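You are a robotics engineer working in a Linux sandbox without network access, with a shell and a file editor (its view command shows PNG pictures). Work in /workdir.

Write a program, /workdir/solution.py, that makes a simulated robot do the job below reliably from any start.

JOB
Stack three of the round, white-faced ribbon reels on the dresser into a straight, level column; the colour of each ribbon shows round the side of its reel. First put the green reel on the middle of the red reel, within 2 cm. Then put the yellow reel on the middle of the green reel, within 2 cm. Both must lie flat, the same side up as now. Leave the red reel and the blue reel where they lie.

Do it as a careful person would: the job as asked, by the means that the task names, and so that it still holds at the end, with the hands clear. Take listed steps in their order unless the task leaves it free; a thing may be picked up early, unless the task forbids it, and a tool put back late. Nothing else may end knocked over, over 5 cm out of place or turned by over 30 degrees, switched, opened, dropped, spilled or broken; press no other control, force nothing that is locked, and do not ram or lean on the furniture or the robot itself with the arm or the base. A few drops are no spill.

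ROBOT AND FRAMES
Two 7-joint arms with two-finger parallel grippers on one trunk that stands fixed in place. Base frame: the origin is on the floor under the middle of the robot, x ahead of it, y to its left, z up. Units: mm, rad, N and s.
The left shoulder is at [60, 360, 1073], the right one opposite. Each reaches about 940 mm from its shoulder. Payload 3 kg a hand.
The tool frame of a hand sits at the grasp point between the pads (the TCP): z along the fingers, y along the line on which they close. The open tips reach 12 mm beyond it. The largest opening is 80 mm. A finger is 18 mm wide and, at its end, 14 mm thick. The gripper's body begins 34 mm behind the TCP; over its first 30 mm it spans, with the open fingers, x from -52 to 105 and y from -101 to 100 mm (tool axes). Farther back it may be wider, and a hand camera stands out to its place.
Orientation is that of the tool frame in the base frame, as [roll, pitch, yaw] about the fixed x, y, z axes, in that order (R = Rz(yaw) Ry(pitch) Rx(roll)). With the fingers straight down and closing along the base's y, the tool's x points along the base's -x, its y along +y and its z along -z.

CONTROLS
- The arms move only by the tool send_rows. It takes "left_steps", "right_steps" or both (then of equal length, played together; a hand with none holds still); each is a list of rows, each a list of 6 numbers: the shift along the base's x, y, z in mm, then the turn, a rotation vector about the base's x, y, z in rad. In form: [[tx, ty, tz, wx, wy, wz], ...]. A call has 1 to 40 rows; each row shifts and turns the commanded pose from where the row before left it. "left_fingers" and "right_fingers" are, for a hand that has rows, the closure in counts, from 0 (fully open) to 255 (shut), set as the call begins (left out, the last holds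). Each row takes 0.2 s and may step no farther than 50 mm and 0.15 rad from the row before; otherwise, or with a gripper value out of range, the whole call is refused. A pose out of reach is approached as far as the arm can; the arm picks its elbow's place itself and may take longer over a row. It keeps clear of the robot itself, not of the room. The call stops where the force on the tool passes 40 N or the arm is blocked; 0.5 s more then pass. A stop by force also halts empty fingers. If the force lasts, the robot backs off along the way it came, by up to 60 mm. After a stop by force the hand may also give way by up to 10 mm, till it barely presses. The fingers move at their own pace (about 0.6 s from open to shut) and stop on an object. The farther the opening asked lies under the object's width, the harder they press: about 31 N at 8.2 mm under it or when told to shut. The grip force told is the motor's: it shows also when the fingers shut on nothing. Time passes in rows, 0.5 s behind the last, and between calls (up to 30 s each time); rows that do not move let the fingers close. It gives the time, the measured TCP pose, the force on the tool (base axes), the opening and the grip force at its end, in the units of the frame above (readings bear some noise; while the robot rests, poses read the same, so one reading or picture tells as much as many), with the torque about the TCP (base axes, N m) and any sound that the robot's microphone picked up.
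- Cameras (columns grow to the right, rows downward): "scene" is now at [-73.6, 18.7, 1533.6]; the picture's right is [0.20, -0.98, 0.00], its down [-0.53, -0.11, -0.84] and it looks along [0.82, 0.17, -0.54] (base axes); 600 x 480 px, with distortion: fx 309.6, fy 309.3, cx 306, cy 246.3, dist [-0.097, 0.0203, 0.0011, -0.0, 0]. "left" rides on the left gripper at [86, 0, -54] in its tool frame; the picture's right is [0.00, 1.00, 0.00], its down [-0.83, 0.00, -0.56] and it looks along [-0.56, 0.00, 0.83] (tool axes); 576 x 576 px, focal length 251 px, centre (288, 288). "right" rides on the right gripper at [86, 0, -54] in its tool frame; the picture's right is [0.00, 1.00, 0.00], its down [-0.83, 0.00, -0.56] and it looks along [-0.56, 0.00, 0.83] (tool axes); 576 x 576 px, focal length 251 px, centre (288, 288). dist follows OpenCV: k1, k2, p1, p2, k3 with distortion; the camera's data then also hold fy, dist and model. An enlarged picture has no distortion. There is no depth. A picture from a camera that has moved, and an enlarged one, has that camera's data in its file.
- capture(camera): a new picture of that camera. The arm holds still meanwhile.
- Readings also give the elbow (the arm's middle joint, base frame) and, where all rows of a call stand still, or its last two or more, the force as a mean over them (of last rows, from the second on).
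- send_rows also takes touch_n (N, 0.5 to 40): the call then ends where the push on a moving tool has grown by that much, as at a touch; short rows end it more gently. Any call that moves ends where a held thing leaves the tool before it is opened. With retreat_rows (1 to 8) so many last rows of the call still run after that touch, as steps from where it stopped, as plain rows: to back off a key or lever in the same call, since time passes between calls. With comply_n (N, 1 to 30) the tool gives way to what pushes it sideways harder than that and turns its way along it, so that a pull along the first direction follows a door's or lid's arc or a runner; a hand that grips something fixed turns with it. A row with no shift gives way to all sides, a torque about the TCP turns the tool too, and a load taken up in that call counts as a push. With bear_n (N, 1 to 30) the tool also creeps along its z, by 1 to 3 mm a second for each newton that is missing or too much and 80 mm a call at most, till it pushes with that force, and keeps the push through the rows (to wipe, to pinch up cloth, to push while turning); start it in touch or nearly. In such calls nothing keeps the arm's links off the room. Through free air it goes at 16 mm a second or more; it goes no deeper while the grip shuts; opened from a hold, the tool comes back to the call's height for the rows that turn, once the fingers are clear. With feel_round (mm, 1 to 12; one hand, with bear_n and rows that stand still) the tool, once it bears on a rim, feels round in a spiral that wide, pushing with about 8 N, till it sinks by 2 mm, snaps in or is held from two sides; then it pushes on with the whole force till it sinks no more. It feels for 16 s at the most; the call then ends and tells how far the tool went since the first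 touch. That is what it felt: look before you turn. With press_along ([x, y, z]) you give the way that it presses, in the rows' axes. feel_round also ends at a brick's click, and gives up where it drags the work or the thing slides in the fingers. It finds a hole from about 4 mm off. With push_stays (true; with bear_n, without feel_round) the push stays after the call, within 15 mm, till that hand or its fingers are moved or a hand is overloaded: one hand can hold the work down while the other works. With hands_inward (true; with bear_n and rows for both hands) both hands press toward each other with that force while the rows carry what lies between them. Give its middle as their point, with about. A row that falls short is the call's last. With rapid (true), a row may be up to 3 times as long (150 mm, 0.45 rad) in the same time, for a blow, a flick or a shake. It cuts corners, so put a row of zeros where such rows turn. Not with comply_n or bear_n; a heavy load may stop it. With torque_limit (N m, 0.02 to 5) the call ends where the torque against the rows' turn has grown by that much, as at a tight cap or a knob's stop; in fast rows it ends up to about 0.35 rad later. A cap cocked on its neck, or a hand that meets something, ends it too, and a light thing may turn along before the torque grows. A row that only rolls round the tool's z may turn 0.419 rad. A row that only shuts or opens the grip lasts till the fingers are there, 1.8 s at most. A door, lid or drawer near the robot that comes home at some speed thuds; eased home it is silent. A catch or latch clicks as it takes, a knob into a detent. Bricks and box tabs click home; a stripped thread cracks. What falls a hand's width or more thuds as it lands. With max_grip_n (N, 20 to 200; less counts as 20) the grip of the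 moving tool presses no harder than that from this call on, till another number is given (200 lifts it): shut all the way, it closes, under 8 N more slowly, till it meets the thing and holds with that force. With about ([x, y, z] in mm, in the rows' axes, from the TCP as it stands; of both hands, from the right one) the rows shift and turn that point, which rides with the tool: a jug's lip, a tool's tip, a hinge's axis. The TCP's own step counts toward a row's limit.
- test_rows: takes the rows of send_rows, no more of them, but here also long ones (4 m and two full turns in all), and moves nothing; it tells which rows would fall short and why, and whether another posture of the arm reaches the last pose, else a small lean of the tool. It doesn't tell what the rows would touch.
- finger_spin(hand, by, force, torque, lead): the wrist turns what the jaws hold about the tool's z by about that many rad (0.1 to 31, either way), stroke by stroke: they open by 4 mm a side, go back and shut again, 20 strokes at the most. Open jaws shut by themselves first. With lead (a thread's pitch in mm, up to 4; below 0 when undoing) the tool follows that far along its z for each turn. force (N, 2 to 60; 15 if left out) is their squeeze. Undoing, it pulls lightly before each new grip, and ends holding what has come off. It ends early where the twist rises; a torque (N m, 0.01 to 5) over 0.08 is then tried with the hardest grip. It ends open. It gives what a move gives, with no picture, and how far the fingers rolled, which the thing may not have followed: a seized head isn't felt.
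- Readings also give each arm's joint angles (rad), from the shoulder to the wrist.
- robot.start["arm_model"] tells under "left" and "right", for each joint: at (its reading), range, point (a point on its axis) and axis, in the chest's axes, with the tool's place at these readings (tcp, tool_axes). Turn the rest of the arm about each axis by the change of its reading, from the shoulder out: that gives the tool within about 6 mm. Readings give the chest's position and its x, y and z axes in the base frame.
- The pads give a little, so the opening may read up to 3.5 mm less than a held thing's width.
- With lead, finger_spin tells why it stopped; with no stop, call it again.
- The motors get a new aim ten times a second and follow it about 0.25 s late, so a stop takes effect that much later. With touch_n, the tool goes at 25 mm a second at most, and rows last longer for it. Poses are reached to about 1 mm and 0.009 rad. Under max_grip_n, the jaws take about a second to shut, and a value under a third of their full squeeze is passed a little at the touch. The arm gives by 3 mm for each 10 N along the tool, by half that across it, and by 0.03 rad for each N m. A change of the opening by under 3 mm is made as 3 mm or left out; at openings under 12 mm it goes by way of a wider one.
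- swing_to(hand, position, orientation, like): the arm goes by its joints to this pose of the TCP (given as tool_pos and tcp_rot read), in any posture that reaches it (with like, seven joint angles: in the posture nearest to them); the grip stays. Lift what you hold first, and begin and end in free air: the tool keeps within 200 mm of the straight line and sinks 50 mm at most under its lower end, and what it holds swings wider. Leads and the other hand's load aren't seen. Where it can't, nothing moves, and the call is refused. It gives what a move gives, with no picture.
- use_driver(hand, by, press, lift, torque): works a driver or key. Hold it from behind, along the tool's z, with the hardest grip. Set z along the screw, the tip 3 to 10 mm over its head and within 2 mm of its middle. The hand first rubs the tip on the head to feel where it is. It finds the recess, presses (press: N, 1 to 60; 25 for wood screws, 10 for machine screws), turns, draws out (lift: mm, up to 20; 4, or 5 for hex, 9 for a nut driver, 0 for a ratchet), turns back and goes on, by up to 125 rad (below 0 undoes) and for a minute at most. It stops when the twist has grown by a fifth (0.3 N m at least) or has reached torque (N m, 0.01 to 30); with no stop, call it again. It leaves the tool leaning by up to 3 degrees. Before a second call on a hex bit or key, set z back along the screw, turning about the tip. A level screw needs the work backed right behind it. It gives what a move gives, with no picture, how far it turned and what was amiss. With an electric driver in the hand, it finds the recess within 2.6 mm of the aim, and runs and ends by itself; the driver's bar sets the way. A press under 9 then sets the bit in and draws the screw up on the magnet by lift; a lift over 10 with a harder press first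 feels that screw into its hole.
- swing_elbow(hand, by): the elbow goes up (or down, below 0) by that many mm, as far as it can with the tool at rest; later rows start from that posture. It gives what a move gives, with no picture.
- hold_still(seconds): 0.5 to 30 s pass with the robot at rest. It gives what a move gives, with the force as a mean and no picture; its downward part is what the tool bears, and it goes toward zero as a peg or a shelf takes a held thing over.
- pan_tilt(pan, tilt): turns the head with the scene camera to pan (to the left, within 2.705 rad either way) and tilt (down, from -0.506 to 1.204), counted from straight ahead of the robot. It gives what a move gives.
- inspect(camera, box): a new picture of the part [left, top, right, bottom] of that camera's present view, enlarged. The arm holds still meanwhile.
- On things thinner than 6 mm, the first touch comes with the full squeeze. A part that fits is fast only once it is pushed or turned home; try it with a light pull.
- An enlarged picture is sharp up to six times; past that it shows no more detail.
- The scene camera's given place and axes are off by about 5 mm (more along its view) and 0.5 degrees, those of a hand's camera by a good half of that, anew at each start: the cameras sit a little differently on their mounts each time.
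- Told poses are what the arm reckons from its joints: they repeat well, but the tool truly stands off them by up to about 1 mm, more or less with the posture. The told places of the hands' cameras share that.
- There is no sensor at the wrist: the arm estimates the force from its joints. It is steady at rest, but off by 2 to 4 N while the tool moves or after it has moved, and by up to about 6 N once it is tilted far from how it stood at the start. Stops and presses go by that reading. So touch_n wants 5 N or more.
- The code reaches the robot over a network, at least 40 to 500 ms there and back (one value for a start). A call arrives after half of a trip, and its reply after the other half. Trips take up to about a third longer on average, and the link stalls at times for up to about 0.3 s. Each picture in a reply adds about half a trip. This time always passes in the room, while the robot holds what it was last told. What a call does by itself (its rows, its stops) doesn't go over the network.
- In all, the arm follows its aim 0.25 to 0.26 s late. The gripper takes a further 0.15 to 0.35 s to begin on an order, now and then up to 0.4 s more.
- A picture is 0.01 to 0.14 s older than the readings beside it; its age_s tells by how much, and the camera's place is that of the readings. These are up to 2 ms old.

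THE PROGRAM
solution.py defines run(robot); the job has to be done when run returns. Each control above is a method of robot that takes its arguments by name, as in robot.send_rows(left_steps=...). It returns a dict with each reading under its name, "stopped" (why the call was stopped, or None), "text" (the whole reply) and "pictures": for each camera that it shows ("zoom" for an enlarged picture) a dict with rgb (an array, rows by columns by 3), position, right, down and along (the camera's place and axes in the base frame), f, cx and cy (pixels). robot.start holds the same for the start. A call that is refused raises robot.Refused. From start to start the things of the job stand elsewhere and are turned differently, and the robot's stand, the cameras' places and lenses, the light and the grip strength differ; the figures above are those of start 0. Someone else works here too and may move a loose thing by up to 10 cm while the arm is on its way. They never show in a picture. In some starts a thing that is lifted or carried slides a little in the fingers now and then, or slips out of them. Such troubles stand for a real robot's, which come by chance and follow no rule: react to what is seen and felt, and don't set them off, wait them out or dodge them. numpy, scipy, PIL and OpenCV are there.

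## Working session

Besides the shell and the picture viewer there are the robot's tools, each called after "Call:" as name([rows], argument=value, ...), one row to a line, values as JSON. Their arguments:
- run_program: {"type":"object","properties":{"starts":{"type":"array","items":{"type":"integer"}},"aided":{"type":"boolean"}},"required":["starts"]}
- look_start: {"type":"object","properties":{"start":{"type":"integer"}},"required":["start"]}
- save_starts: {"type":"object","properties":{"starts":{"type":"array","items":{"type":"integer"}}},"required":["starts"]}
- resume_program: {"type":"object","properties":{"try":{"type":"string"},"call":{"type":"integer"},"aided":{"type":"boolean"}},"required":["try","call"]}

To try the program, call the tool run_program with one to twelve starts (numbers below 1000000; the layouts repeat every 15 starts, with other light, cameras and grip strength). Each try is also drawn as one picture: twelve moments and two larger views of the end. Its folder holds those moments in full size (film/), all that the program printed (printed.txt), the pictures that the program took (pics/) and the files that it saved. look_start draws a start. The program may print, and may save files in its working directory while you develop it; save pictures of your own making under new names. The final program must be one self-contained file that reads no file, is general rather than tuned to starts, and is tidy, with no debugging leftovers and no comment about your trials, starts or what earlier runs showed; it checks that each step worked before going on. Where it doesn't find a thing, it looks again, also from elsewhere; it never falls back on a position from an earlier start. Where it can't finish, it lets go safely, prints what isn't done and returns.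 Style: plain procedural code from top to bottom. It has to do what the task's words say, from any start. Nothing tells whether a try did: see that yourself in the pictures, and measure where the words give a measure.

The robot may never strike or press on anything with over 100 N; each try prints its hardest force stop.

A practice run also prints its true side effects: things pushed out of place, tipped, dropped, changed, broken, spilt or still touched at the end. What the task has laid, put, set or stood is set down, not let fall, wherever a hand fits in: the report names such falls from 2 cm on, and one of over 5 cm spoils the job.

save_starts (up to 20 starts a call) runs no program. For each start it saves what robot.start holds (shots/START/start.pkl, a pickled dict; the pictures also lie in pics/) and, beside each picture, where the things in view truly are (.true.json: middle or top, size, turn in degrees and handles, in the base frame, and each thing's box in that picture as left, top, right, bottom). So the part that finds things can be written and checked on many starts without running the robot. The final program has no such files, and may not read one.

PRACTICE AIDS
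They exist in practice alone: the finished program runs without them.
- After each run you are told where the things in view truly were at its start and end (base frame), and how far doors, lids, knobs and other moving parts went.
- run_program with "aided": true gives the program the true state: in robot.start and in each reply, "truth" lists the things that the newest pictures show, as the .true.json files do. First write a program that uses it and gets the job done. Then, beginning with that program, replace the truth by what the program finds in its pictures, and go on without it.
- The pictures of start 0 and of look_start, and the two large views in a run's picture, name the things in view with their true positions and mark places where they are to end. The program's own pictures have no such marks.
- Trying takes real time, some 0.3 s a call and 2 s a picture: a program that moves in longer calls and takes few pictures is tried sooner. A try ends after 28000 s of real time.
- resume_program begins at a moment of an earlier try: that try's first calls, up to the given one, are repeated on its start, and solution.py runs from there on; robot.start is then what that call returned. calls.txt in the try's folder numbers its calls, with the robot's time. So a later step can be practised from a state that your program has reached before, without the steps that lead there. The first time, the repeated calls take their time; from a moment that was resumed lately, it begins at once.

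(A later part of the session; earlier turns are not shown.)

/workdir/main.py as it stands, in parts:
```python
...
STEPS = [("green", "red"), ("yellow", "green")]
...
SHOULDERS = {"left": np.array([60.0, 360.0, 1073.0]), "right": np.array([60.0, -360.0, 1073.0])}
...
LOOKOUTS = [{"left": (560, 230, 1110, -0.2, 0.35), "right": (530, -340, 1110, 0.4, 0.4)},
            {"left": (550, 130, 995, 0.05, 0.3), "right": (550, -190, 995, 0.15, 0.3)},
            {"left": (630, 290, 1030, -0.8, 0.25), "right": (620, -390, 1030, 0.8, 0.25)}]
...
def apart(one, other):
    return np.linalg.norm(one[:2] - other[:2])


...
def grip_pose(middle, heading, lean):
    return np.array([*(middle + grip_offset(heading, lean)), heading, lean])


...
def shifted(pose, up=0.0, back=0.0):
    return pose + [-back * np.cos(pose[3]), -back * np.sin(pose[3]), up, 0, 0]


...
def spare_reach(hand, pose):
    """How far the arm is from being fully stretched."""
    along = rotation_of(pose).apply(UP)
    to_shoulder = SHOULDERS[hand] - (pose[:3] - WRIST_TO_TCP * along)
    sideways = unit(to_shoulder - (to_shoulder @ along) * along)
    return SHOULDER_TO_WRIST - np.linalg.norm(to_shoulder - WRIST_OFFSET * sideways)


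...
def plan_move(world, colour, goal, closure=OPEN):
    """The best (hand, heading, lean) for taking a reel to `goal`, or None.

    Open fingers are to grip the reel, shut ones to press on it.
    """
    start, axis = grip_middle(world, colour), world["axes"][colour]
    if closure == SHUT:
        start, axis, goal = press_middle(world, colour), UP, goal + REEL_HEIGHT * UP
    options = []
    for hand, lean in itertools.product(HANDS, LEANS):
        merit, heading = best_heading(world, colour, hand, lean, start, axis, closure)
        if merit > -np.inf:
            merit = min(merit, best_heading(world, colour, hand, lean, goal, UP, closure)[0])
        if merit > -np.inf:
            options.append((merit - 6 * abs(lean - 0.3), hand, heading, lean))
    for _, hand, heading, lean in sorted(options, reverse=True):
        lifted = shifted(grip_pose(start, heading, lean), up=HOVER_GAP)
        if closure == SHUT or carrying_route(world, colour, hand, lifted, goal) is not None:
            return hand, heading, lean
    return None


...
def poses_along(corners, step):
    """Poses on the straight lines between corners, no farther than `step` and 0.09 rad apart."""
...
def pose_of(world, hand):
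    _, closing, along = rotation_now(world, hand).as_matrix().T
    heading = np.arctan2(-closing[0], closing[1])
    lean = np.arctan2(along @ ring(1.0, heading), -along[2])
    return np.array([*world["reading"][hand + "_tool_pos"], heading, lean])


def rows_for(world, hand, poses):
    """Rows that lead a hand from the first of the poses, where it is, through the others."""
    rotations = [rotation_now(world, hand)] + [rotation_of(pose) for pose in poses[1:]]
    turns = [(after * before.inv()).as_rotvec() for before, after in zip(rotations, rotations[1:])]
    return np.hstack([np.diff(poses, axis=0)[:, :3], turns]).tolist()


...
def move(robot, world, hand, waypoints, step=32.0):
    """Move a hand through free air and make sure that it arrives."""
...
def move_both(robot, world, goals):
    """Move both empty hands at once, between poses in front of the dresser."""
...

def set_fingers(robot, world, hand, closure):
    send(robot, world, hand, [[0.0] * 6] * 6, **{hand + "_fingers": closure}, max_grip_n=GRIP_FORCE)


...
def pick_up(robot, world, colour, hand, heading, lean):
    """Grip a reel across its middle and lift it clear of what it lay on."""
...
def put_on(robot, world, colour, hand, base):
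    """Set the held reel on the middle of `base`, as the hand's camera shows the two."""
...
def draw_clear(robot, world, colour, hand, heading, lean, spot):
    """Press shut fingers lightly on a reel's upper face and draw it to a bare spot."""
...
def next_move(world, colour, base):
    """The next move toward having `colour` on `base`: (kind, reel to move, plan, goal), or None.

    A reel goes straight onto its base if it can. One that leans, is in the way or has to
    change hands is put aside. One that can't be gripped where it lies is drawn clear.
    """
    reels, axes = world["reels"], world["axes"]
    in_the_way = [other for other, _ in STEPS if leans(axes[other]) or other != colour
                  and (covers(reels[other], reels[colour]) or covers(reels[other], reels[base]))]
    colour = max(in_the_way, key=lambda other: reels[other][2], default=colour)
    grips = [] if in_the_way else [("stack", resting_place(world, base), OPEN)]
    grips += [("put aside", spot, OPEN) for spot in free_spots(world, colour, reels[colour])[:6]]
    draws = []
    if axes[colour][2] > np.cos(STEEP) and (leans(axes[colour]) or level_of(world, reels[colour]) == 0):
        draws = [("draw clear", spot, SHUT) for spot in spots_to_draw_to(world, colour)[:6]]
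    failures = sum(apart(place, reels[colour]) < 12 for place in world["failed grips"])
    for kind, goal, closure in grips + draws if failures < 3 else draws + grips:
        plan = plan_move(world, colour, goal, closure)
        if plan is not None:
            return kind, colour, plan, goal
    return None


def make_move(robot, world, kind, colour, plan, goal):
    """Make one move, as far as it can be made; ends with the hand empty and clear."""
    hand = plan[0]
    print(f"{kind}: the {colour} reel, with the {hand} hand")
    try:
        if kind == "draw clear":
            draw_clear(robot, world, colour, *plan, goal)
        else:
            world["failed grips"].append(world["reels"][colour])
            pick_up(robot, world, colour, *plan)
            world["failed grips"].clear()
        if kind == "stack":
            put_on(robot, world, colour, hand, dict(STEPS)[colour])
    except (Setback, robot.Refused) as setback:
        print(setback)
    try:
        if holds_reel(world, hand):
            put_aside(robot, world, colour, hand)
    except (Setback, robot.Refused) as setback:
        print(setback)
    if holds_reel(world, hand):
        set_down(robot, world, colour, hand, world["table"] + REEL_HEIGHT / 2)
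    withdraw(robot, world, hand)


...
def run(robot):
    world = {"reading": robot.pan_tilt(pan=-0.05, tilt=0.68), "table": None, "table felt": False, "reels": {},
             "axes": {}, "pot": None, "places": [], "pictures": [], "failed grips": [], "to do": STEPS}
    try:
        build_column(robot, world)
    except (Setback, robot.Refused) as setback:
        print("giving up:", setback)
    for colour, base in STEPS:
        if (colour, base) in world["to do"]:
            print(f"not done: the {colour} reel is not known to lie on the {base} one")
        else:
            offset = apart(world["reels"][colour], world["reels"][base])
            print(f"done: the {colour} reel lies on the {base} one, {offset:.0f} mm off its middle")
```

Call:
run_program(starts=[100,101,102,103,104,105,106,107])

```text
start 100: the program ran to its end; ended at 95 s after 68 calls; force stops 0; side effects: none; picture: runs/015_start100/film.png
truly, at the start (base frame, mm): ribbon reel middle [632.0, 246.0, 869.0], turned 17.0 degrees; ribbon reel middle [774.0, 166.0, 869.0], turned -48.0 degrees; ribbon reel middle [859.0, -64.0, 869.0], turned -30.0 degrees; spare gift tag middle [728.0, -185.0, 864.0], turned -5.0 degrees; spare gift tag middle [724.0, -182.0, 862.0], turned 0.0 degrees; spare gift tag middle [720.0, -179.0, 861.0], turned -10.0 degrees; spare gift tag middle [728.0, -55.0, 864.0], turned -5.0 degrees; spare gift tag middle [724.0, -52.0, 862.0], turned 0.0 degrees; spare gift tag middle [720.0, -49.0, 861.0], turned -10.0 degrees; ribbon reel middle [850.0, -189.0, 869.0], turned -90.0 degrees; top right dresser drawer middle [761.0, -274.0, 735.0], slid to 0.0 (shut 0.0, open 343.0); pencil middle [883.0, 116.0, 949.0], turned -29.0 degrees
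truly, at the end (base frame, mm): ribbon reel middle [775.0, 166.0, 887.0], turned 12.0 degrees; ribbon reel middle [774.0, 166.0, 869.0], turned -48.0 degrees; ribbon reel middle [776.0, 167.0, 905.0], turned -14.0 degrees; spare gift tag middle [728.0, -185.0, 864.0], turned -5.0 degrees; spare gift tag middle [724.0, -182.0, 862.0], turned 0.0 degrees; spare gift tag middle [720.0, -179.0, 861.0], turned -10.0 degrees; pencil middle [883.0, 116.0, 949.0], turned -29.0 degrees; pen middle [886.0, 85.0, 935.0], turned 29.0 degrees; spare gift tag middle [720.0, -49.0, 861.0], turned -10.0 degrees; spare gift tag middle [724.0, -52.0, 862.0], turned 0.0 degrees; spare gift tag middle [728.0, -55.0, 864.0], turned -5.0 degrees; marker pen middle [913.0, 117.0, 931.0], turned 17.0 degrees; pen middle [909.0, 72.0, 935.0], turned 91.0 degrees; pen middle [935.0, 114.0, 935.0], turned -152.0 degrees; ribbon reel middle [850.0, -189.0, 869.0], turned -90.0 degrees; pen pot middle [911.0, 100.0, 909.0], turned -90.0 degrees
truly, parts that move: top right dresser drawer slides from 0 (shut) to 343 (open) mm: 0 at the start, 0 to 0 on the way, 0 at the end; top left dresser drawer slides from 0 (shut) to 343 (open) mm: 0 at the start, 0 to 0 on the way, 0 at the end; second left dresser drawer slides from 0 (shut) to 343 (open) mm: 0 at the start, 0 to 0 on the way, 0 at the end
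stack: the green reel, with the left hand
stack: the yellow reel, with the right hand
done: the green reel lies on the red one, 0 mm off its middle
done: the yellow reel lies on the green one, 1 mm off its middle

start 101: the program ran to its end; ended at 70 s after 66 calls; force stops 0; side effects: none; picture: runs/015_start101/film.png
truly, at the start (base frame, mm): ribbon reel middle [734.0, 119.0, 869.0], turned -120.0 degrees; ribbon reel middle [707.0, -11.0, 869.0], turned 89.0 degrees; ribbon reel middle [776.0, -124.0, 869.0], turned -168.0 degrees; spare gift tag middle [670.0, -334.0, 861.0], turned -10.0 degrees; spare gift tag middle [674.0, -337.0, 862.0], turned 0.0 degrees; spare gift tag middle [678.0, -340.0, 864.0], turned -5.0 degrees; spare gift tag middle [678.0, -210.0, 864.0], turned -5.0 degrees; spare gift tag middle [674.0, -207.0, 862.0], turned 0.0 degrees; spare gift tag middle [670.0, -204.0, 861.0], turned -10.0 degrees; pencil middle [833.0, 116.0, 949.0], turned -29.0 degrees; ribbon reel middle [800.0, -344.0, 869.0], turned -90.0 degrees; pen middle [836.0, 85.0, 935.0], turned 29.0 degrees; marker pen middle [863.0, 117.0, 931.0], turned 17.0 degrees; pen middle [885.0, 114.0, 935.0], turned -152.0 degrees; pen middle [859.0, 72.0, 935.0], turned 91.0 degrees; pen pot middle [861.0, 100.0, 909.0], turned -90.0 degrees
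truly, at the end (base frame, mm): ribbon reel middle [706.0, -11.0, 887.0], turned -129.0 degrees; ribbon reel middle [707.0, -11.0, 869.0], turned 89.0 degrees; ribbon reel middle [708.0, -10.0, 905.0], turned 178.0 degrees; spare gift tag middle [670.0, -334.0, 861.0], turned -10.0 degrees; spare gift tag middle [674.0, -337.0, 862.0], turned 0.0 degrees; spare gift tag middle [678.0, -340.0, 864.0], turned -5.0 degrees; spare gift tag middle [678.0, -210.0, 864.0], turned -5.0 degrees; spare gift tag middle [674.0, -207.0, 862.0], turned 0.0 degrees; spare gift tag middle [670.0, -204.0, 861.0], turned -10.0 degrees; pencil middle [833.0, 116.0, 949.0], turned -29.0 degrees; pen middle [836.0, 85.0, 935.0], turned 29.0 degrees; ribbon reel middle [800.0, -344.0, 869.0], turned -90.0 degrees; marker pen middle [863.0, 117.0, 931.0], turned 17.0 degrees; pen middle [859.0, 72.0, 935.0], turned 91.0 degrees; pen middle [885.0, 114.0, 935.0], turned -152.0 degrees; pen pot middle [861.0, 100.0, 909.0], turned -90.0 degrees
truly, parts that move: top left dresser drawer slides from 0 (shut) to 343 (open) mm: 0 at the start, 0 to 0 on the way, 0 at the end; top right dresser drawer slides from 0 (shut) to 343 (open) mm: 0 at the start, 0 to 0 on the way, 0 at the end
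stack: the green reel, with the left hand
stack: the yellow reel, with the right hand
done: the green reel lies on the red one, 2 mm off its middle
done: the yellow reel lies on the green one, 2 mm off its middle

start 102: the program ran to its end; ended at 143 s after 118 calls; force stops 0; side effects: none; picture: runs/015_start102/film.png
truly, at the start (base frame, mm): ribbon reel middle [650.0, 197.0, 869.0], turned -150.0 degrees; ribbon reel middle [737.0, -30.0, 869.0], turned 94.0 degrees; ribbon reel middle [867.0, -46.0, 869.0], turned -57.0 degrees; spare gift tag middle [649.0, -176.0, 864.0], turned -5.0 degrees; spare gift tag middle [645.0, -173.0, 862.0], turned 0.0 degrees; spare gift tag middle [641.0, -170.0, 861.0], turned -10.0 degrees; spare gift tag middle [649.0, -46.0, 864.0], turned -5.0 degrees; spare gift tag middle [645.0, -43.0, 862.0], turned 0.0 degrees; spare gift tag middle [641.0, -40.0, 861.0], turned -10.0 degrees; ribbon reel middle [771.0, -180.0, 869.0], turned -90.0 degrees; pencil middle [883.0, 166.0, 949.0], turned -29.0 degrees; pen middle [886.0, 135.0, 935.0], turned 29.0 degrees; top right dresser drawer middle [761.0, -224.0, 735.0], slid to 0.0 (shut 0.0, open 343.0); marker pen middle [913.0, 167.0, 931.0], turned 17.0 degrees; pen middle [909.0, 122.0, 935.0], turned 91.0 degrees; pen pot middle [911.0, 150.0, 909.0], turned -90.0 degrees
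truly, at the end (base frame, mm): ribbon reel middle [736.0, -29.0, 887.0], turned -165.0 degrees; ribbon reel middle [737.0, -30.0, 869.0], turned 94.0 degrees; ribbon reel middle [738.0, -28.0, 905.0], turned -53.0 degrees; spare gift tag middle [649.0, -176.0, 864.0], turned -5.0 degrees; spare gift tag middle [645.0, -173.0, 862.0], turned 0.0 degrees; spare gift tag middle [641.0, -170.0, 861.0], turned -10.0 degrees; pencil middle [883.0, 166.0, 949.0], turned -29.0 degrees; spare gift tag middle [641.0, -40.0, 861.0], turned -10.0 degrees; ribbon reel middle [771.0, -180.0, 869.0], turned -90.0 degrees; spare gift tag middle [645.0, -43.0, 862.0], turned 0.0 degrees; pen middle [886.0, 135.0, 935.0], turned 29.0 degrees; spare gift tag middle [649.0, -46.0, 864.0], turned -5.0 degrees; marker pen middle [913.0, 167.0, 931.0], turned 17.0 degrees; pen middle [909.0, 122.0, 935.0], turned 91.0 degrees; pen pot middle [911.0, 150.0, 909.0], turned -90.0 degrees; pen middle [935.0, 164.0, 935.0], turned -152.0 degrees
truly, parts that move: top right dresser drawer slides from 0 (shut) to 343 (open) mm: 0 at the start, 0 to 0 on the way, 0 at the end; top left dresser drawer slides from 0 (shut) to 343 (open) mm: 0 at the start, 0 to 0 on the way, 0 at the end
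stack: the green reel, with the right hand
the right hand fell 41 mm short
stack: the green reel, with the left hand
stack: the yellow reel, with the right hand
the yellow reel is not to be seen where it was
stack: the yellow reel, with the right hand
done: the green reel lies on the red one, 1 mm off its middle
done: the yellow reel lies on the green one, 2 mm off its middle

start 103: the program ran to its end; ended at 79 s after 68 calls; force stops 0; side effects: none; picture: runs/015_start103/film.png
truly, at the start (base frame, mm): ribbon reel middle [833.0, 203.0, 869.0], turned -147.0 degrees; ribbon reel middle [650.0, 79.0, 869.0], turned -152.0 degrees; ribbon reel middle [862.0, -293.0, 869.0], turned -135.0 degrees; spare gift tag middle [720.0, -238.0, 861.0], turned -10.0 degrees; spare gift tag middle [724.0, -241.0, 862.0], turned 0.0 degrees; spare gift tag middle [728.0, -244.0, 864.0], turned -5.0 degrees; spare gift tag middle [720.0, -368.0, 861.0], turned -10.0 degrees; spare gift tag middle [724.0, -371.0, 862.0], turned 0.0 degrees; spare gift tag middle [728.0, -374.0, 864.0], turned -5.0 degrees; pencil middle [883.0, 116.0, 949.0], turned -29.0 degrees; pen middle [886.0, 85.0, 935.0], turned 29.0 degrees; top right dresser drawer middle [761.0, -274.0, 735.0], slid to 0.0 (shut 0.0, open 343.0); ribbon reel middle [850.0, -378.0, 869.0], turned -90.0 degrees; marker pen middle [913.0, 117.0, 931.0], turned 17.0 degrees
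truly, at the end (base frame, mm): ribbon reel middle [649.0, 80.0, 887.0], turned -162.0 degrees; ribbon reel middle [650.0, 80.0, 869.0], turned -152.0 degrees; ribbon reel middle [650.0, 80.0, 905.0], turned -143.0 degrees; spare gift tag middle [720.0, -368.0, 861.0], turned -10.0 degrees; spare gift tag middle [724.0, -371.0, 862.0], turned 0.0 degrees; spare gift tag middle [728.0, -374.0, 864.0], turned -5.0 degrees; spare gift tag middle [720.0, -238.0, 861.0], turned -10.0 degrees; spare gift tag middle [724.0, -241.0, 862.0], turned 0.0 degrees; spare gift tag middle [728.0, -244.0, 864.0], turned -5.0 degrees; pencil middle [883.0, 116.0, 949.0], turned -29.0 degrees; pen middle [886.0, 85.0, 935.0], turned 29.0 degrees; ribbon reel middle [850.0, -378.0, 869.0], turned -90.0 degrees; marker pen middle [913.0, 117.0, 931.0], turned 17.0 degrees; pen middle [909.0, 72.0, 935.0], turned 91.0 degrees; pen middle [935.0, 114.0, 935.0], turned -152.0 degrees; pen pot middle [911.0, 100.0, 909.0], turned -90.0 degrees
truly, parts that move: top right dresser drawer slides from 0 (shut) to 343 (open) mm: 0 at the start, 0 to 0 on the way, 0 at the end; top left dresser drawer slides from 0 (shut) to 343 (open) mm: 0 at the start, 0 to 0 on the way, 0 at the end; second right dresser drawer slides from 0 (shut) to 343 (open) mm: 0 at the start, 0 to 0 on the way, 0 at the end; second left dresser drawer slides from 0 (shut) to 343 (open) mm: 0 at the start, 0 to 0 on the way, 0 at the end
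stack: the green reel, with the left hand
stack: the yellow reel, with the right hand
done: the green reel lies on the red one, 1 mm off its middle
done: the yellow reel lies on the green one, 1 mm off its middle

start 104: the program ran to its end; ended at 121 s after 86 calls; force stops 0; side effects: none; picture: runs/015_start104/film.png
truly, at the start (base frame, mm): ribbon reel middle [629.0, 202.0, 869.0], turned 171.0 degrees; ribbon reel middle [758.0, 185.0, 869.0], turned -137.0 degrees; ribbon reel middle [825.0, -63.0, 869.0], turned 95.0 degrees; spare gift tag middle [670.0, -44.0, 861.0], turned -10.0 degrees; spare gift tag middle [674.0, -47.0, 862.0], turned 0.0 degrees; spare gift tag middle [678.0, -50.0, 864.0], turned -5.0 degrees; spare gift tag middle [670.0, -174.0, 861.0], turned -10.0 degrees; spare gift tag middle [674.0, -177.0, 862.0], turned 0.0 degrees; spare gift tag middle [678.0, -180.0, 864.0], turned -5.0 degrees; pencil middle [833.0, 116.0, 949.0], turned -29.0 degrees; pen middle [836.0, 85.0, 935.0], turned 29.0 degrees; marker pen middle [863.0, 117.0, 931.0], turned 17.0 degrees; pen middle [885.0, 114.0, 935.0], turned -152.0 degrees; pen middle [859.0, 72.0, 935.0], turned 91.0 degrees; pencil middle [888.0, 85.0, 949.0], turned 150.0 degrees; pen pot middle [861.0, 100.0, 909.0], turned -90.0 degrees
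truly, at the end (base frame, mm): ribbon reel middle [758.0, 185.0, 887.0], turned 173.0 degrees; ribbon reel middle [758.0, 185.0, 869.0], turned -137.0 degrees; ribbon reel middle [757.0, 185.0, 905.0], turned 93.0 degrees; spare gift tag middle [678.0, -180.0, 864.0], turned -5.0 degrees; spare gift tag middle [674.0, -177.0, 862.0], turned 0.0 degrees; spare gift tag middle [670.0, -174.0, 861.0], turned -10.0 degrees; pencil middle [833.0, 116.0, 949.0], turned -29.0 degrees; pen middle [836.0, 85.0, 935.0], turned 29.0 degrees; marker pen middle [863.0, 117.0, 931.0], turned 17.0 degrees; pen middle [859.0, 72.0, 935.0], turned 91.0 degrees; pen middle [885.0, 114.0, 935.0], turned -152.0 degrees; spare gift tag middle [670.0, -44.0, 861.0], turned -10.0 degrees; pen pot middle [861.0, 100.0, 909.0], turned -90.0 degrees; spare gift tag middle [674.0, -47.0, 862.0], turned 0.0 degrees; spare gift tag middle [678.0, -50.0, 864.0], turned -5.0 degrees; pencil middle [888.0, 85.0, 949.0], turned 150.0 degrees
truly, parts that move: top left dresser drawer slides from 0 (shut) to 343 (open) mm: 0 at the start, 0 to 0 on the way, 0 at the end; top right dresser drawer slides from 0 (shut) to 343 (open) mm: 0 at the start, 0 to 0 on the way, 0 at the end
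stack: the green reel, with the left hand
stack: the yellow reel, with the left hand
done: the green reel lies on the red one, 1 mm off its middle
done: the yellow reel lies on the green one, 2 mm off its middle

start 105: the program ran to its end; ended at 75 s after 74 calls; force stops 0; side effects: none; picture: runs/015_start105/film.png
truly, at the start (base frame, mm): ribbon reel middle [767.0, 254.0, 869.0], turned -31.0 degrees; ribbon reel middle [764.0, 140.0, 869.0], turned -140.0 degrees; ribbon reel middle [839.0, -32.0, 869.0], turned -34.0 degrees; spare gift tag middle [720.0, -145.0, 861.0], turned -10.0 degrees; spare gift tag middle [724.0, -148.0, 862.0], turned 0.0 degrees; spare gift tag middle [728.0, -151.0, 864.0], turned -5.0 degrees; spare gift tag middle [720.0, -15.0, 861.0], turned -10.0 degrees; spare gift tag middle [724.0, -18.0, 862.0], turned 0.0 degrees; spare gift tag middle [728.0, -21.0, 864.0], turned -5.0 degrees; ribbon reel middle [850.0, -155.0, 869.0], turned -90.0 degrees
truly, at the end (base frame, mm): ribbon reel middle [765.0, 140.0, 887.0], turned -40.0 degrees; ribbon reel middle [764.0, 140.0, 869.0], turned -140.0 degrees; ribbon reel middle [766.0, 139.0, 905.0], turned -48.0 degrees; spare gift tag middle [728.0, -151.0, 864.0], turned -5.0 degrees; spare gift tag middle [724.0, -148.0, 862.0], turned 0.0 degrees; spare gift tag middle [720.0, -145.0, 861.0], turned -10.0 degrees; pencil middle [883.0, 116.0, 949.0], turned -29.0 degrees; spare gift tag middle [720.0, -15.0, 861.0], turned -10.0 degrees; spare gift tag middle [724.0, -18.0, 862.0], turned 0.0 degrees; spare gift tag middle [728.0, -21.0, 864.0], turned -5.0 degrees; pen middle [886.0, 85.0, 935.0], turned 29.0 degrees; marker pen middle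 [913.0, 117.0, 931.0], turned 17.0 degrees; pen middle [909.0, 72.0, 935.0], turned 91.0 degrees; pen middle [935.0, 114.0, 935.0], turned -152.0 degrees; pen pot middle [911.0, 100.0, 909.0], turned -90.0 degrees; pencil middle [938.0, 84.0, 949.0], turned 150.0 degrees
truly, parts that move: top left dresser drawer slides from 0 (shut) to 343 (open) mm: 0 at the start, 0 to 0 on the way, 0 at the end; second left dresser drawer slides from 0 (shut) to 343 (open) mm: 0 at the start, 0 to 0 on the way, 0 at the end
stack: the green reel, with the left hand
stack: the yellow reel, with the left hand
done: the green reel lies on the red one, 1 mm off its middle
done: the yellow reel lies on the green one, 1 mm off its middle

start 106: the program ran to its end; ended at 77 s after 61 calls; force stops 0; side effects: none; picture: runs/015_start106/film.png
truly, at the start (base frame, mm): ribbon reel middle [778.0, 93.0, 869.0], turned -91.0 degrees; ribbon reel middle [660.0, 37.0, 869.0], turned -12.0 degrees; ribbon reel middle [861.0, -133.0, 869.0], turned 29.0 degrees; spare gift tag middle [761.0, -220.0, 861.0], turned -10.0 degrees; spare gift tag middle [765.0, -223.0, 862.0], turned 0.0 degrees; spare gift tag middle [769.0, -226.0, 864.0], turned -5.0 degrees; spare gift tag middle [769.0, -96.0, 864.0], turned -5.0 degrees; spare gift tag middle [765.0, -93.0, 862.0], turned 0.0 degrees; pencil middle [883.0, 116.0, 949.0], turned -29.0 degrees; spare gift tag middle [761.0, -90.0, 861.0], turned -10.0 degrees; pen middle [886.0, 85.0, 935.0], turned 29.0 degrees; ribbon reel middle [891.0, -230.0, 869.0], turned -90.0 degrees; marker pen middle [913.0, 117.0, 931.0], turned 17.0 degrees; pen middle [909.0, 72.0, 935.0], turned 91.0 degrees; top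 right dresser drawer middle [761.0, -274.0, 735.0], slid to 0.0 (shut 0.0, open 343.0); pen middle [935.0, 114.0, 935.0], turned -152.0 degrees
truly, at the end (base frame, mm): ribbon reel middle [661.0, 38.0, 887.0], turned -90.0 degrees; ribbon reel middle [660.0, 37.0, 869.0], turned -12.0 degrees; ribbon reel middle [662.0, 38.0, 905.0], turned 71.0 degrees; spare gift tag middle [761.0, -220.0, 861.0], turned -10.0 degrees; spare gift tag middle [765.0, -223.0, 862.0], turned 0.0 degrees; spare gift tag middle [769.0, -226.0, 864.0], turned -5.0 degrees; pencil middle [883.0, 116.0, 949.0], turned -29.0 degrees; pen middle [886.0, 85.0, 935.0], turned 29.0 degrees; marker pen middle [913.0, 117.0, 931.0], turned 17.0 degrees; spare gift tag middle [769.0, -96.0, 864.0], turned -5.0 degrees; spare gift tag middle [765.0, -93.0, 862.0], turned 0.0 degrees; spare gift tag middle [761.0, -90.0, 861.0], turned -10.0 degrees; pen middle [909.0, 72.0, 935.0], turned 91.0 degrees; pen middle [935.0, 114.0, 935.0], turned -152.0 degrees; pen pot middle [911.0, 100.0, 909.0], turned -90.0 degrees; pencil middle [938.0, 84.0, 949.0], turned 150.0 degrees
truly, parts that move: top right dresser drawer slides from 0 (shut) to 343 (open) mm: 0 at the start, 0 to 0 on the way, 0 at the end; top left dresser drawer slides from 0 (shut) to 343 (open) mm: 0 at the start, 0 to 0 on the way, 0 at the end
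stack: the green reel, with the right hand
stack: the yellow reel, with the right hand
done: the green reel lies on the red one, 1 mm off its middle
done: the yellow reel lies on the green one, 1 mm off its middle

start 107: the program ran to its end; ended at 81 s after 80 calls; force stops 0; side effects: none; picture: runs/015_start107/film.png
truly, at the start (base frame, mm): ribbon reel middle [627.0, 175.0, 869.0], turned 0.0 degrees; ribbon reel middle [653.0, 56.0, 869.0], turned 41.0 degrees; ribbon reel middle [771.0, -35.0, 869.0], turned 176.0 degrees; spare gift tag middle [670.0, -155.0, 861.0], turned -10.0 degrees; spare gift tag middle [674.0, -158.0, 862.0], turned 0.0 degrees; spare gift tag middle [678.0, -161.0, 864.0], turned -5.0 degrees; spare gift tag middle [678.0, -31.0, 864.0], turned -5.0 degrees; spare gift tag middle [674.0, -28.0, 862.0], turned 0.0 degrees; spare gift tag middle [670.0, -25.0, 861.0], turned -10.0 degrees; ribbon reel middle [800.0, -165.0, 869.0], turned -90.0 degrees; pencil middle [833.0, 116.0, 949.0], turned -29.0 degrees; pen middle [836.0, 85.0, 935.0], turned 29.0 degrees; marker pen middle [863.0, 117.0, 931.0], turned 17.0 degrees
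truly, at the end (base frame, mm): ribbon reel middle [652.0, 57.0, 887.0], turned -3.0 degrees; ribbon reel middle [653.0, 56.0, 869.0], turned 41.0 degrees; ribbon reel middle [653.0, 57.0, 905.0], turned 162.0 degrees; pencil middle [833.0, 116.0, 949.0], turned -29.0 degrees; spare gift tag middle [678.0, -161.0, 864.0], turned -5.0 degrees; spare gift tag middle [674.0, -158.0, 862.0], turned 0.0 degrees; spare gift tag middle [670.0, -155.0, 861.0], turned -10.0 degrees; pen middle [836.0, 85.0, 935.0], turned 29.0 degrees; marker pen middle [863.0, 117.0, 931.0], turned 17.0 degrees; spare gift tag middle [670.0, -25.0, 861.0], turned -10.0 degrees; spare gift tag middle [674.0, -28.0, 862.0], turned 0.0 degrees; spare gift tag middle [678.0, -31.0, 864.0], turned -5.0 degrees; pen middle [859.0, 72.0, 935.0], turned 91.0 degrees; pen middle [885.0, 114.0, 935.0], turned -152.0 degrees; pen pot middle [861.0, 100.0, 909.0], turned -90.0 degrees; pencil middle [888.0, 85.0, 949.0], turned 150.0 degrees
truly, parts that move: top left dresser drawer slides from 0 (shut) to 343 (open) mm: 0 at the start, 0 to 0 on the way, 0 at the end; top right dresser drawer slides from 0 (shut) to 343 (open) mm: 0 at the start, 0 to 0 on the way, 0 at the end
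stack: the green reel, with the left hand
stack: the yellow reel, with the left hand
done: the green reel lies on the red one, 1 mm off its middle
done: the yellow reel lies on the green one, 0 mm off its middle
```

```bash
cd /workdir && sed -n 1,45p runs/015_start102/calls.txt | cut -c1-400
```

```text
1 1.2 s pan_tilt
2 3.4 s send_rows
3 3.6 s capture
4 3.9 s inspect
5 4.2 s inspect
6 4.5 s capture
7 4.8 s inspect
8 5.1 s inspect
9 5.4 s capture
10 5.7 s inspect
11 6.0 s inspect
12 11.3 s send_rows
13 11.6 s capture
14 11.8 s inspect
15 12.2 s inspect
16 12.4 s capture
17 12.7 s inspect
18 13.0 s inspect
19 17.3 s send_rows
20 22.4 s send_rows
21 23.4 s send_rows
22 24.5 s send_rows
23 29.0 s send_rows
24 29.2 s capture
25 29.5 s inspect
26 29.8 s inspect
27 30.1 s capture
28 30.4 s inspect
29 30.7 s inspect
30 31.0 s capture
31 31.3 s inspect
32 31.6 s inspect
33 36.6 s send_rows
34 36.8 s capture
35 37.1 s inspect
36 37.5 s inspect
37 37.8 s capture
38 38.1 s inspect
39 38.4 s inspect
40 42.5 s send_rows
41 44.1 s send_rows
42 45.4 s send_rows
43 46.8 s send_rows
44 47.0 s capture
45 47.3 s inspect
```

View /workdir/runs/015_start102/film.png

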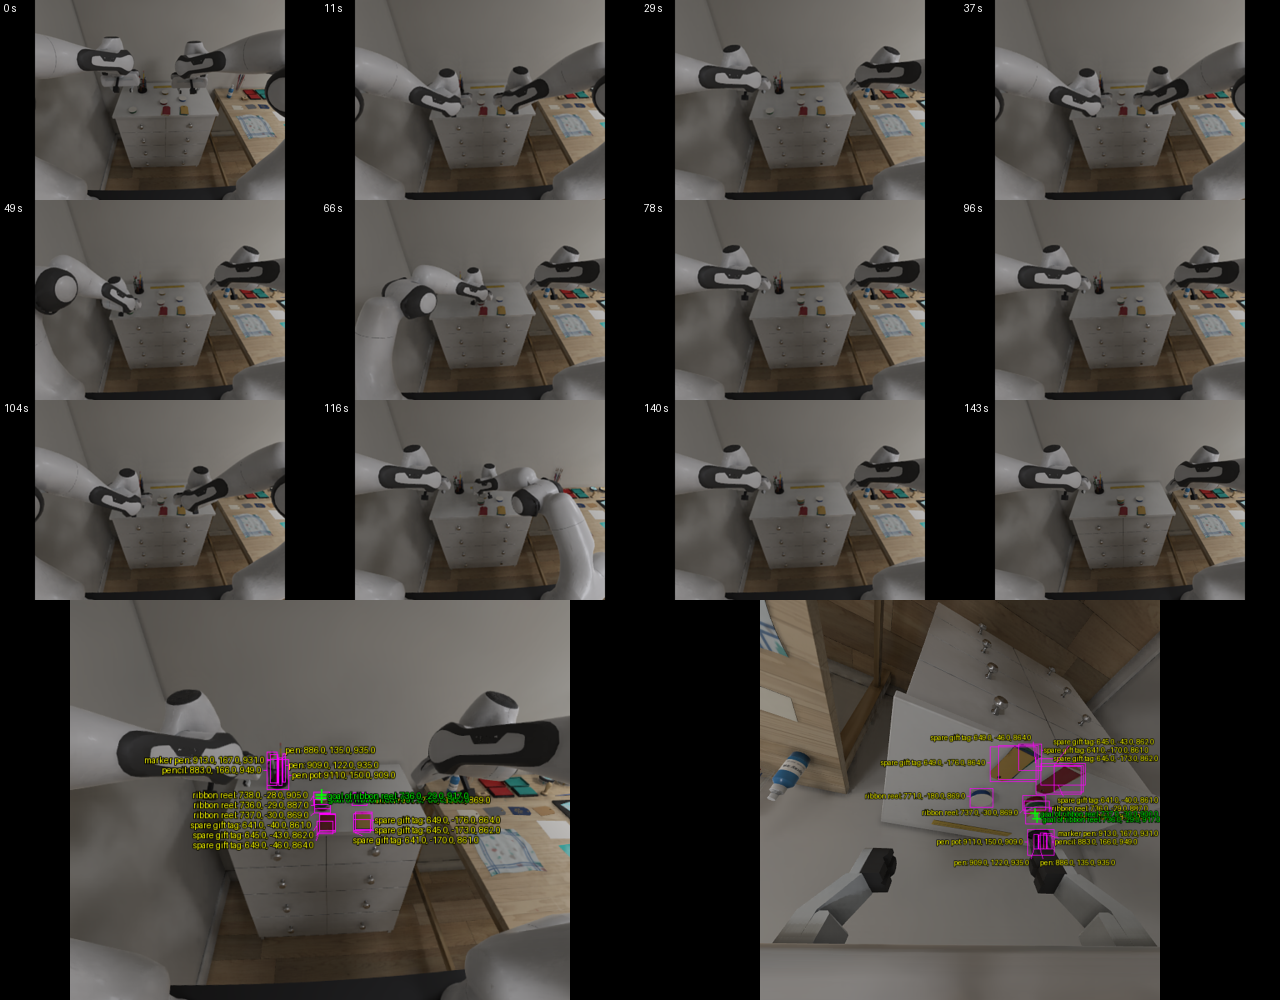

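```bash
cd /workdir && (cat main.py; cat <<'EOF'

def run(robot):
    print(robot.start["text"])
    world = {"reading": robot.start}
    pose = pose_of(world, "right")
    print(pose, spare_reach("right", pose))
    goal = shifted(grip_pose(np.array([650., 197, 869]), pose[3], pose[4]), up=60, back=15)
    print(goal, spare_reach("right", goal))
    print(robot.test_rows(right_steps=rows_for(world, "right", poses_along([pose, goal], 12)))["text"])
    robot.capture(camera="scene")
EOF
) > solution.py
```

```text
(no output)
```

Call:
resume_program(try="015_start102", call=21)

```text
start 102: the program ran to its end; ended at 24 s after 2 calls; force stops 0; side effects: none; picture: runs/016_start102/film.png
truly, at the start (base frame, mm): ribbon reel middle [650.0, 197.0, 869.0], turned -150.0 degrees; ribbon reel middle [737.0, -30.0, 869.0], turned 94.0 degrees; ribbon reel middle [867.0, -46.0, 869.0], turned -57.0 degrees; spare gift tag middle [649.0, -176.0, 864.0], turned -5.0 degrees; spare gift tag middle [645.0, -173.0, 862.0], turned 0.0 degrees; spare gift tag middle [641.0, -170.0, 861.0], turned -10.0 degrees; spare gift tag middle [649.0, -46.0, 864.0], turned -5.0 degrees; spare gift tag middle [645.0, -43.0, 862.0], turned 0.0 degrees; spare gift tag middle [641.0, -40.0, 861.0], turned -10.0 degrees; ribbon reel middle [771.0, -180.0, 869.0], turned -90.0 degrees; pencil middle [883.0, 166.0, 949.0], turned -29.0 degrees; pen middle [886.0, 135.0, 935.0], turned 29.0 degrees; top right dresser drawer middle [761.0, -224.0, 735.0], slid to 0.0 (shut 0.0, open 343.0); marker pen middle [913.0, 167.0, 931.0], turned 17.0 degrees; pen middle [909.0, 122.0, 935.0], turned 91.0 degrees; pen pot middle [911.0, 150.0, 909.0], turned -90.0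 degrees
truly, at the end (base frame, mm): ribbon reel middle [650.0, 197.0, 869.0], turned -150.0 degrees; ribbon reel middle [737.0, -30.0, 869.0], turned 94.0 degrees; spare gift tag middle [641.0, -40.0, 861.0], turned -10.0 degrees; spare gift tag middle [645.0, -43.0, 862.0], turned 0.0 degrees; spare gift tag middle [649.0, -46.0, 864.0], turned -5.0 degrees; top left dresser drawer middle [761.0, 144.0, 735.0], slid to 0.0 (shut 0.0, open 343.0); pencil middle [883.0, 166.0, 949.0], turned -29.0 degrees; pen middle [886.0, 135.0, 935.0], turned 29.0 degrees; pen middle [909.0, 122.0, 935.0], turned 91.0 degrees; marker pen middle [913.0, 167.0, 931.0], turned 17.0 degrees; pen pot middle [911.0, 150.0, 909.0], turned -90.0 degrees; pencil middle [938.0, 134.0, 949.0], turned 150.0 degrees; spare gift tag middle [641.0, -170.0, 861.0], turned -10.0 degrees; spare gift tag middle [645.0, -173.0, 862.0], turned 0.0 degrees; spare gift tag middle [649.0, -176.0, 864.0], turned -5.0 degrees; ribbon reel middle [771.0, -180.0, 869.0], turned -90.0 degrees
truly, parts that move: top right dresser drawer slides from 0 (shut) to 343 (open) mm: 0 at the start, 0 to 0 on the way, 0 at the end; top left dresser drawer slides from 0 (shut) to 343 (open) mm: 0 at the start, 0 to 0 on the way, 0 at the end
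time_s: 23.4
left_tool_pos: [560.3, 230.3, 1110.3]
left_tcp_rot: [3.141, 0.347, 2.943]
left_wrist_force: [1.1, -0.1, -0.6]
left_torque: [0.08, 0.22, -0.03]
left_width: 80.1
left_grip_force: 0.1
left_joint angles: [0.183, -0.283, 0.072, 2.386, 0.002, 0.691, 0.056]
left_elbow: [49.8, 356.0, 1399.0]
right_tool_pos: [626.3, 149.2, 948.5]
right_tcp_rot: [-3.138, 0.321, -2.41]
right_wrist_force: [-0.5, 0.8, 0.7]
right_torque: [0.03, -0.26, 0.27]
right_width: 80.1
right_grip_force: 0.0
right_joint angles: [0.632, 0.641, 0.12, 1.566, -0.122, 0.62, 0.073]
right_elbow: [260.0, -202.0, 1277.2]
right hand out of reach, approached as far as the arm can: row 1 (row 1: the arm would meet the other arm; short by 20.0 mm and 0.017 rad)
right joints allow a turn about the tool's z of: [1.92, 0.0]
chest position: [0.0, -0.1, 1072.9]
chest axes: [[1.0, 0.0, 0.0], [0.0, 1.0, 0.0], [0.0, 0.0, 1.0]]
head pan, tilt: [-0.051, 0.679]
[6.26300000e+02 1.49200000e+02 9.48500000e+02 7.30459111e-01
 3.21003672e-01] 104.66357697097783
[6.37886897e+02 1.86149753e+02 9.36726703e+02 7.30459111e-01
 3.21003672e-01] 71.85356338377278
right hand would fall short: row 1, 2, 3, 4 (row 1: the arm would meet the other arm; short by 10.0 mm and 0.0 rad; no clear posture reaches the last pose from here; it does with the tool turned by [0.262, -0.017, 0.052] rad about the base axes)
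```

```bash
cd /workdir && python3 - <<'EOF'
s = open('main.py').read()
def rep(a, b):
    global s
    assert s.count(a) == 1, (s.count(a), a)
    s = s.replace(a, b)
rep('''            options.append((merit - 6 * abs(lean - 0.3), hand, heading, lean))
''', '''            failures = sum(failure[:2] == (hand, colour) for failure in world["failures"])
            options.append((merit - 6 * abs(lean - 0.3) - 10 * max(failures - 1, 0), hand, heading, lean))
''')
rep('''    Open fingers are to grip the reel, shut ones to press on it.
''', '''    Open fingers are to grip the reel, shut ones to press on it. A hand that keeps
    failing with this reel is chosen less readily.
''')
rep('''    failures = sum(apart(place, reels[colour]) < 12 for place in world["failed grips"])
''', '''    failures = sum(apart(place, reels[colour]) < 12 for _, _, place in world["failures"])
''')
rep('''    hand = plan[0]
    print(f"{kind}: the {colour} reel, with the {hand} hand")
    try:
        if kind == "draw clear":
            draw_clear(robot, world, colour, *plan, goal)
        else:
            world["failed grips"].append(world["reels"][colour])
            pick_up(robot, world, colour, *plan)
            world["failed grips"].clear()
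        if kind == "stack":
            put_on(robot, world, colour, hand, dict(STEPS)[colour])
    except (Setback, robot.Refused) as setback:
        print(setback)
''', '''    hand, place = plan[0], world["reels"][colour]
    print(f"{kind}: the {colour} reel, with the {hand} hand")
    try:
        make_room(robot, world, hand, [place, goal])
        if kind == "draw clear":
            draw_clear(robot, world, colour, *plan, goal)
        else:
            pick_up(robot, world, colour, *plan)
        if kind == "stack":
            put_on(robot, world, colour, hand, dict(STEPS)[colour])
    except (Setback, robot.Refused) as setback:
        print(setback)
        world["failures"].append((hand, colour, place))
''')
rep('''"failed grips": []''', '''"failures": []''')
rep('''def set_fingers(''', '''def make_room(robot, world, hand, places):
    """Draw the other hand back if `hand` is to work at places near it."""
    other = "right" if hand == "left" else "left"
    pose = pose_of(world, other)
    if min(apart(place, pose) for place in places) < 320:
        move(robot, world, other, [shifted(pose, up=90, back=130)])


def set_fingers(''')
open('main.py', 'w').write(s)
EOF
(cat main.py; cat <<'EOF'

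def run(robot):
    world = {"reading": robot.start}
    for hand, other, targets in (("right", "left", [(650, 197), (610, 260), (680, 250), (760, 190), (600, 150)]), ("left", "right", [(650, -200), (620, -300), (700, -250)])):
        make_room(robot, world, hand, [np.array(t) for t in targets])
        print({k: world["reading"][k] for k in (other + "_tool_pos", other + "_elbow", other + "_wrist_force", other + "_joint angles")})
        robot.capture(camera="scene")
        pose = pose_of(world, hand)
        for t in targets:
            out = np.arctan2(t[1] - SHOULDERS[hand][1], t[0] - 60)
            for turn in (-0.9, 0, 0.9):
                goal = shifted(grip_pose(np.array([*t, 869.]), out + turn, 0.32), up=85, back=15)
                rows = rows_for(world, hand, poses_along([pose, goal], 32))
                print(hand, t, turn, round(spare_reach(hand, goal)), robot.test_rows(**{hand + "_steps": rows})["text"][:150])
        move_both(robot, world, LOOKOUTS[0])
        print(world["reading"]["left_elbow"], world["reading"]["right_elbow"])
EOF
) > solution.py
```

```text
(no output)
```

Call:
resume_program(try="015_start102", call=19)

```text
start 102: the program ran to its end; ended at 33 s after 33 calls; force stops 0; side effects: none; picture: runs/017_start102/film.png
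truly, at the start (base frame, mm): ribbon reel middle [650.0, 197.0, 869.0], turned -150.0 degrees; ribbon reel middle [737.0, -30.0, 869.0], turned 94.0 degrees; ribbon reel middle [867.0, -46.0, 869.0], turned -57.0 degrees; spare gift tag middle [649.0, -176.0, 864.0], turned -5.0 degrees; spare gift tag middle [645.0, -173.0, 862.0], turned 0.0 degrees; spare gift tag middle [641.0, -170.0, 861.0], turned -10.0 degrees; spare gift tag middle [649.0, -46.0, 864.0], turned -5.0 degrees; spare gift tag middle [645.0, -43.0, 862.0], turned 0.0 degrees; spare gift tag middle [641.0, -40.0, 861.0], turned -10.0 degrees; ribbon reel middle [771.0, -180.0, 869.0], turned -90.0 degrees; pencil middle [883.0, 166.0, 949.0], turned -29.0 degrees; pen middle [886.0, 135.0, 935.0], turned 29.0 degrees; top right dresser drawer middle [761.0, -224.0, 735.0], slid to 0.0 (shut 0.0, open 343.0); marker pen middle [913.0, 167.0, 931.0], turned 17.0 degrees; pen middle [909.0, 122.0, 935.0], turned 91.0 degrees; pen pot middle [911.0, 150.0, 909.0], turned -90.0 degrees
truly, at the end (base frame, mm): ribbon reel middle [650.0, 197.0, 869.0], turned -150.0 degrees; ribbon reel middle [737.0, -30.0, 869.0], turned 94.0 degrees; ribbon reel middle [867.0, -46.0, 869.0], turned -57.0 degrees; spare gift tag middle [649.0, -176.0, 864.0], turned -5.0 degrees; spare gift tag middle [645.0, -173.0, 862.0], turned 0.0 degrees; spare gift tag middle [641.0, -170.0, 861.0], turned -10.0 degrees; pencil middle [883.0, 166.0, 949.0], turned -29.0 degrees; spare gift tag middle [641.0, -40.0, 861.0], turned -10.0 degrees; ribbon reel middle [771.0, -180.0, 869.0], turned -90.0 degrees; spare gift tag middle [645.0, -43.0, 862.0], turned 0.0 degrees; pen middle [886.0, 135.0, 935.0], turned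 29.0 degrees; spare gift tag middle [649.0, -46.0, 864.0], turned -5.0 degrees; marker pen middle [913.0, 167.0, 931.0], turned 17.0 degrees; pen middle [909.0, 122.0, 935.0], turned 91.0 degrees; pen pot middle [911.0, 150.0, 909.0], turned -90.0 degrees; pencil middle [938.0, 134.0, 949.0], turned 150.0 degrees
truly, parts that move: top right dresser drawer slides from 0 (shut) to 343 (open) mm: 0 at the start, 0 to 0 on the way, 0 at the end; top left dresser drawer slides from 0 (shut) to 343 (open) mm: 0 at the start, 0 to 0 on the way, 0 at the end
650, 197) 0 70 every row is in reach
right (650, 197) 0.9 39 every row is in reach
right (610, 260) -0.9 21 every row is in reach
right (610, 260) 0 53 every row is in reach
right (610, 260) 0.9 21 every row is in reach
right (680, 250) -0.9 -19 right hand would fall short: row 20 (row 20: the arm is stretched; short by 22.0 mm and 0.017 rad; no clear posture reaches the last pose from here; i
right (680, 250) 0 12 every row is in reach
right (680, 250) 0.9 -19 right hand would fall short: row 20 (row 20: the arm is stretched; short by 21.0 mm and 0.035 rad; no clear posture reaches the last pose from here; i
right (760, 190) -0.9 -40 right hand would fall short: row 18, 19 (row 18: the arm is stretched; short by 13.0 mm and 0.017 rad; no clear posture reaches the last pose from her
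right (760, 190) 0 -9 right hand would fall short: row 19 (row 19: the arm is stretched; short by 8.0 mm and 0.0 rad; no clear posture reaches the last pose from here; it d
right (760, 190) 0.9 -40 right hand would fall short: row 18, 19 (row 18: the arm is stretched; short by 12.0 mm and 0.017 rad; no clear posture reaches the last pose from her
right (600, 150) -0.9 107 every row is in reach
right (600, 150) 0 138 every row is in reach
right (600, 150) 0.9 107 every row is in reach
[50.9, 354.7, 1398.9] [-0.0, -389.9, 1393.0]
{'right_tool_pos': [409.4, -390.0, 1199.8], 'right_elbow': [-140.2, -397.9, 1329.0], 'right_wrist_force': [2.1, 0.6, -1.0], 'right_joint angles': [0.103, -0.92, -0.213, 2.615, 0.009, 1.066, -0.461]}
left (650, -200) -0.9 37 every row is in reach
left (650, -200) 0 68 every row is in reach
left (650, -200) 0.9 37 every row is in reach
left (620, -300) -0.9 -15 left hand would fall short: row 18 (row 18: the arm is stretched; short by 16.0 mm and 0.052 rad; no clear posture reaches the last pose from here; it
left (620, -300) 0 16 every row is in reach
left (620, -300) 0.9 -15 left hand would fall short: row 18 (row 18: the arm is stretched; short by 17.0 mm and 0.0 rad; no clear posture reaches the last pose from here; it d
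left (700, -250) -0.9 -34 left hand would fall short: row 16, 17 (row 16: the arm is stretched; short by 7.0 mm and 0.017 rad; no clear posture reaches the last pose from here)
left (700, -250) 0 -3 every row is in reach
left (700, -250) 0.9 -34 left hand would fall short: row 16, 17 (row 16: the arm is stretched; short by 8.0 mm and 0.0 rad; no clear posture reaches the last pose from here)
[49.2, 355.0, 1398.9] [3.3, -390.1, 1393.0]
```

```bash
cd /workdir && head -4 runs/017_start102/printed.txt | cut -c1-300; ls runs/017_start102/pics
```

```text
{'left_tool_pos': [432.9, 256.3, 1200.0], 'left_elbow': [-97.0, 388.2, 1357.9], 'left_wrist_force': [0.7, -1.0, -0.5], 'left_joint angles': [0.206, -0.766, 0.059, 2.529, 0.026, 1.03, 0.047]}
right (650, 197) -0.9 39 every row is in reach
right (650, 197) 0 70 every row is in reach
right (650, 197) 0.9 39 every row is in reach
028_scene.json
028_scene.png
047_scene.json
047_scene.png
```

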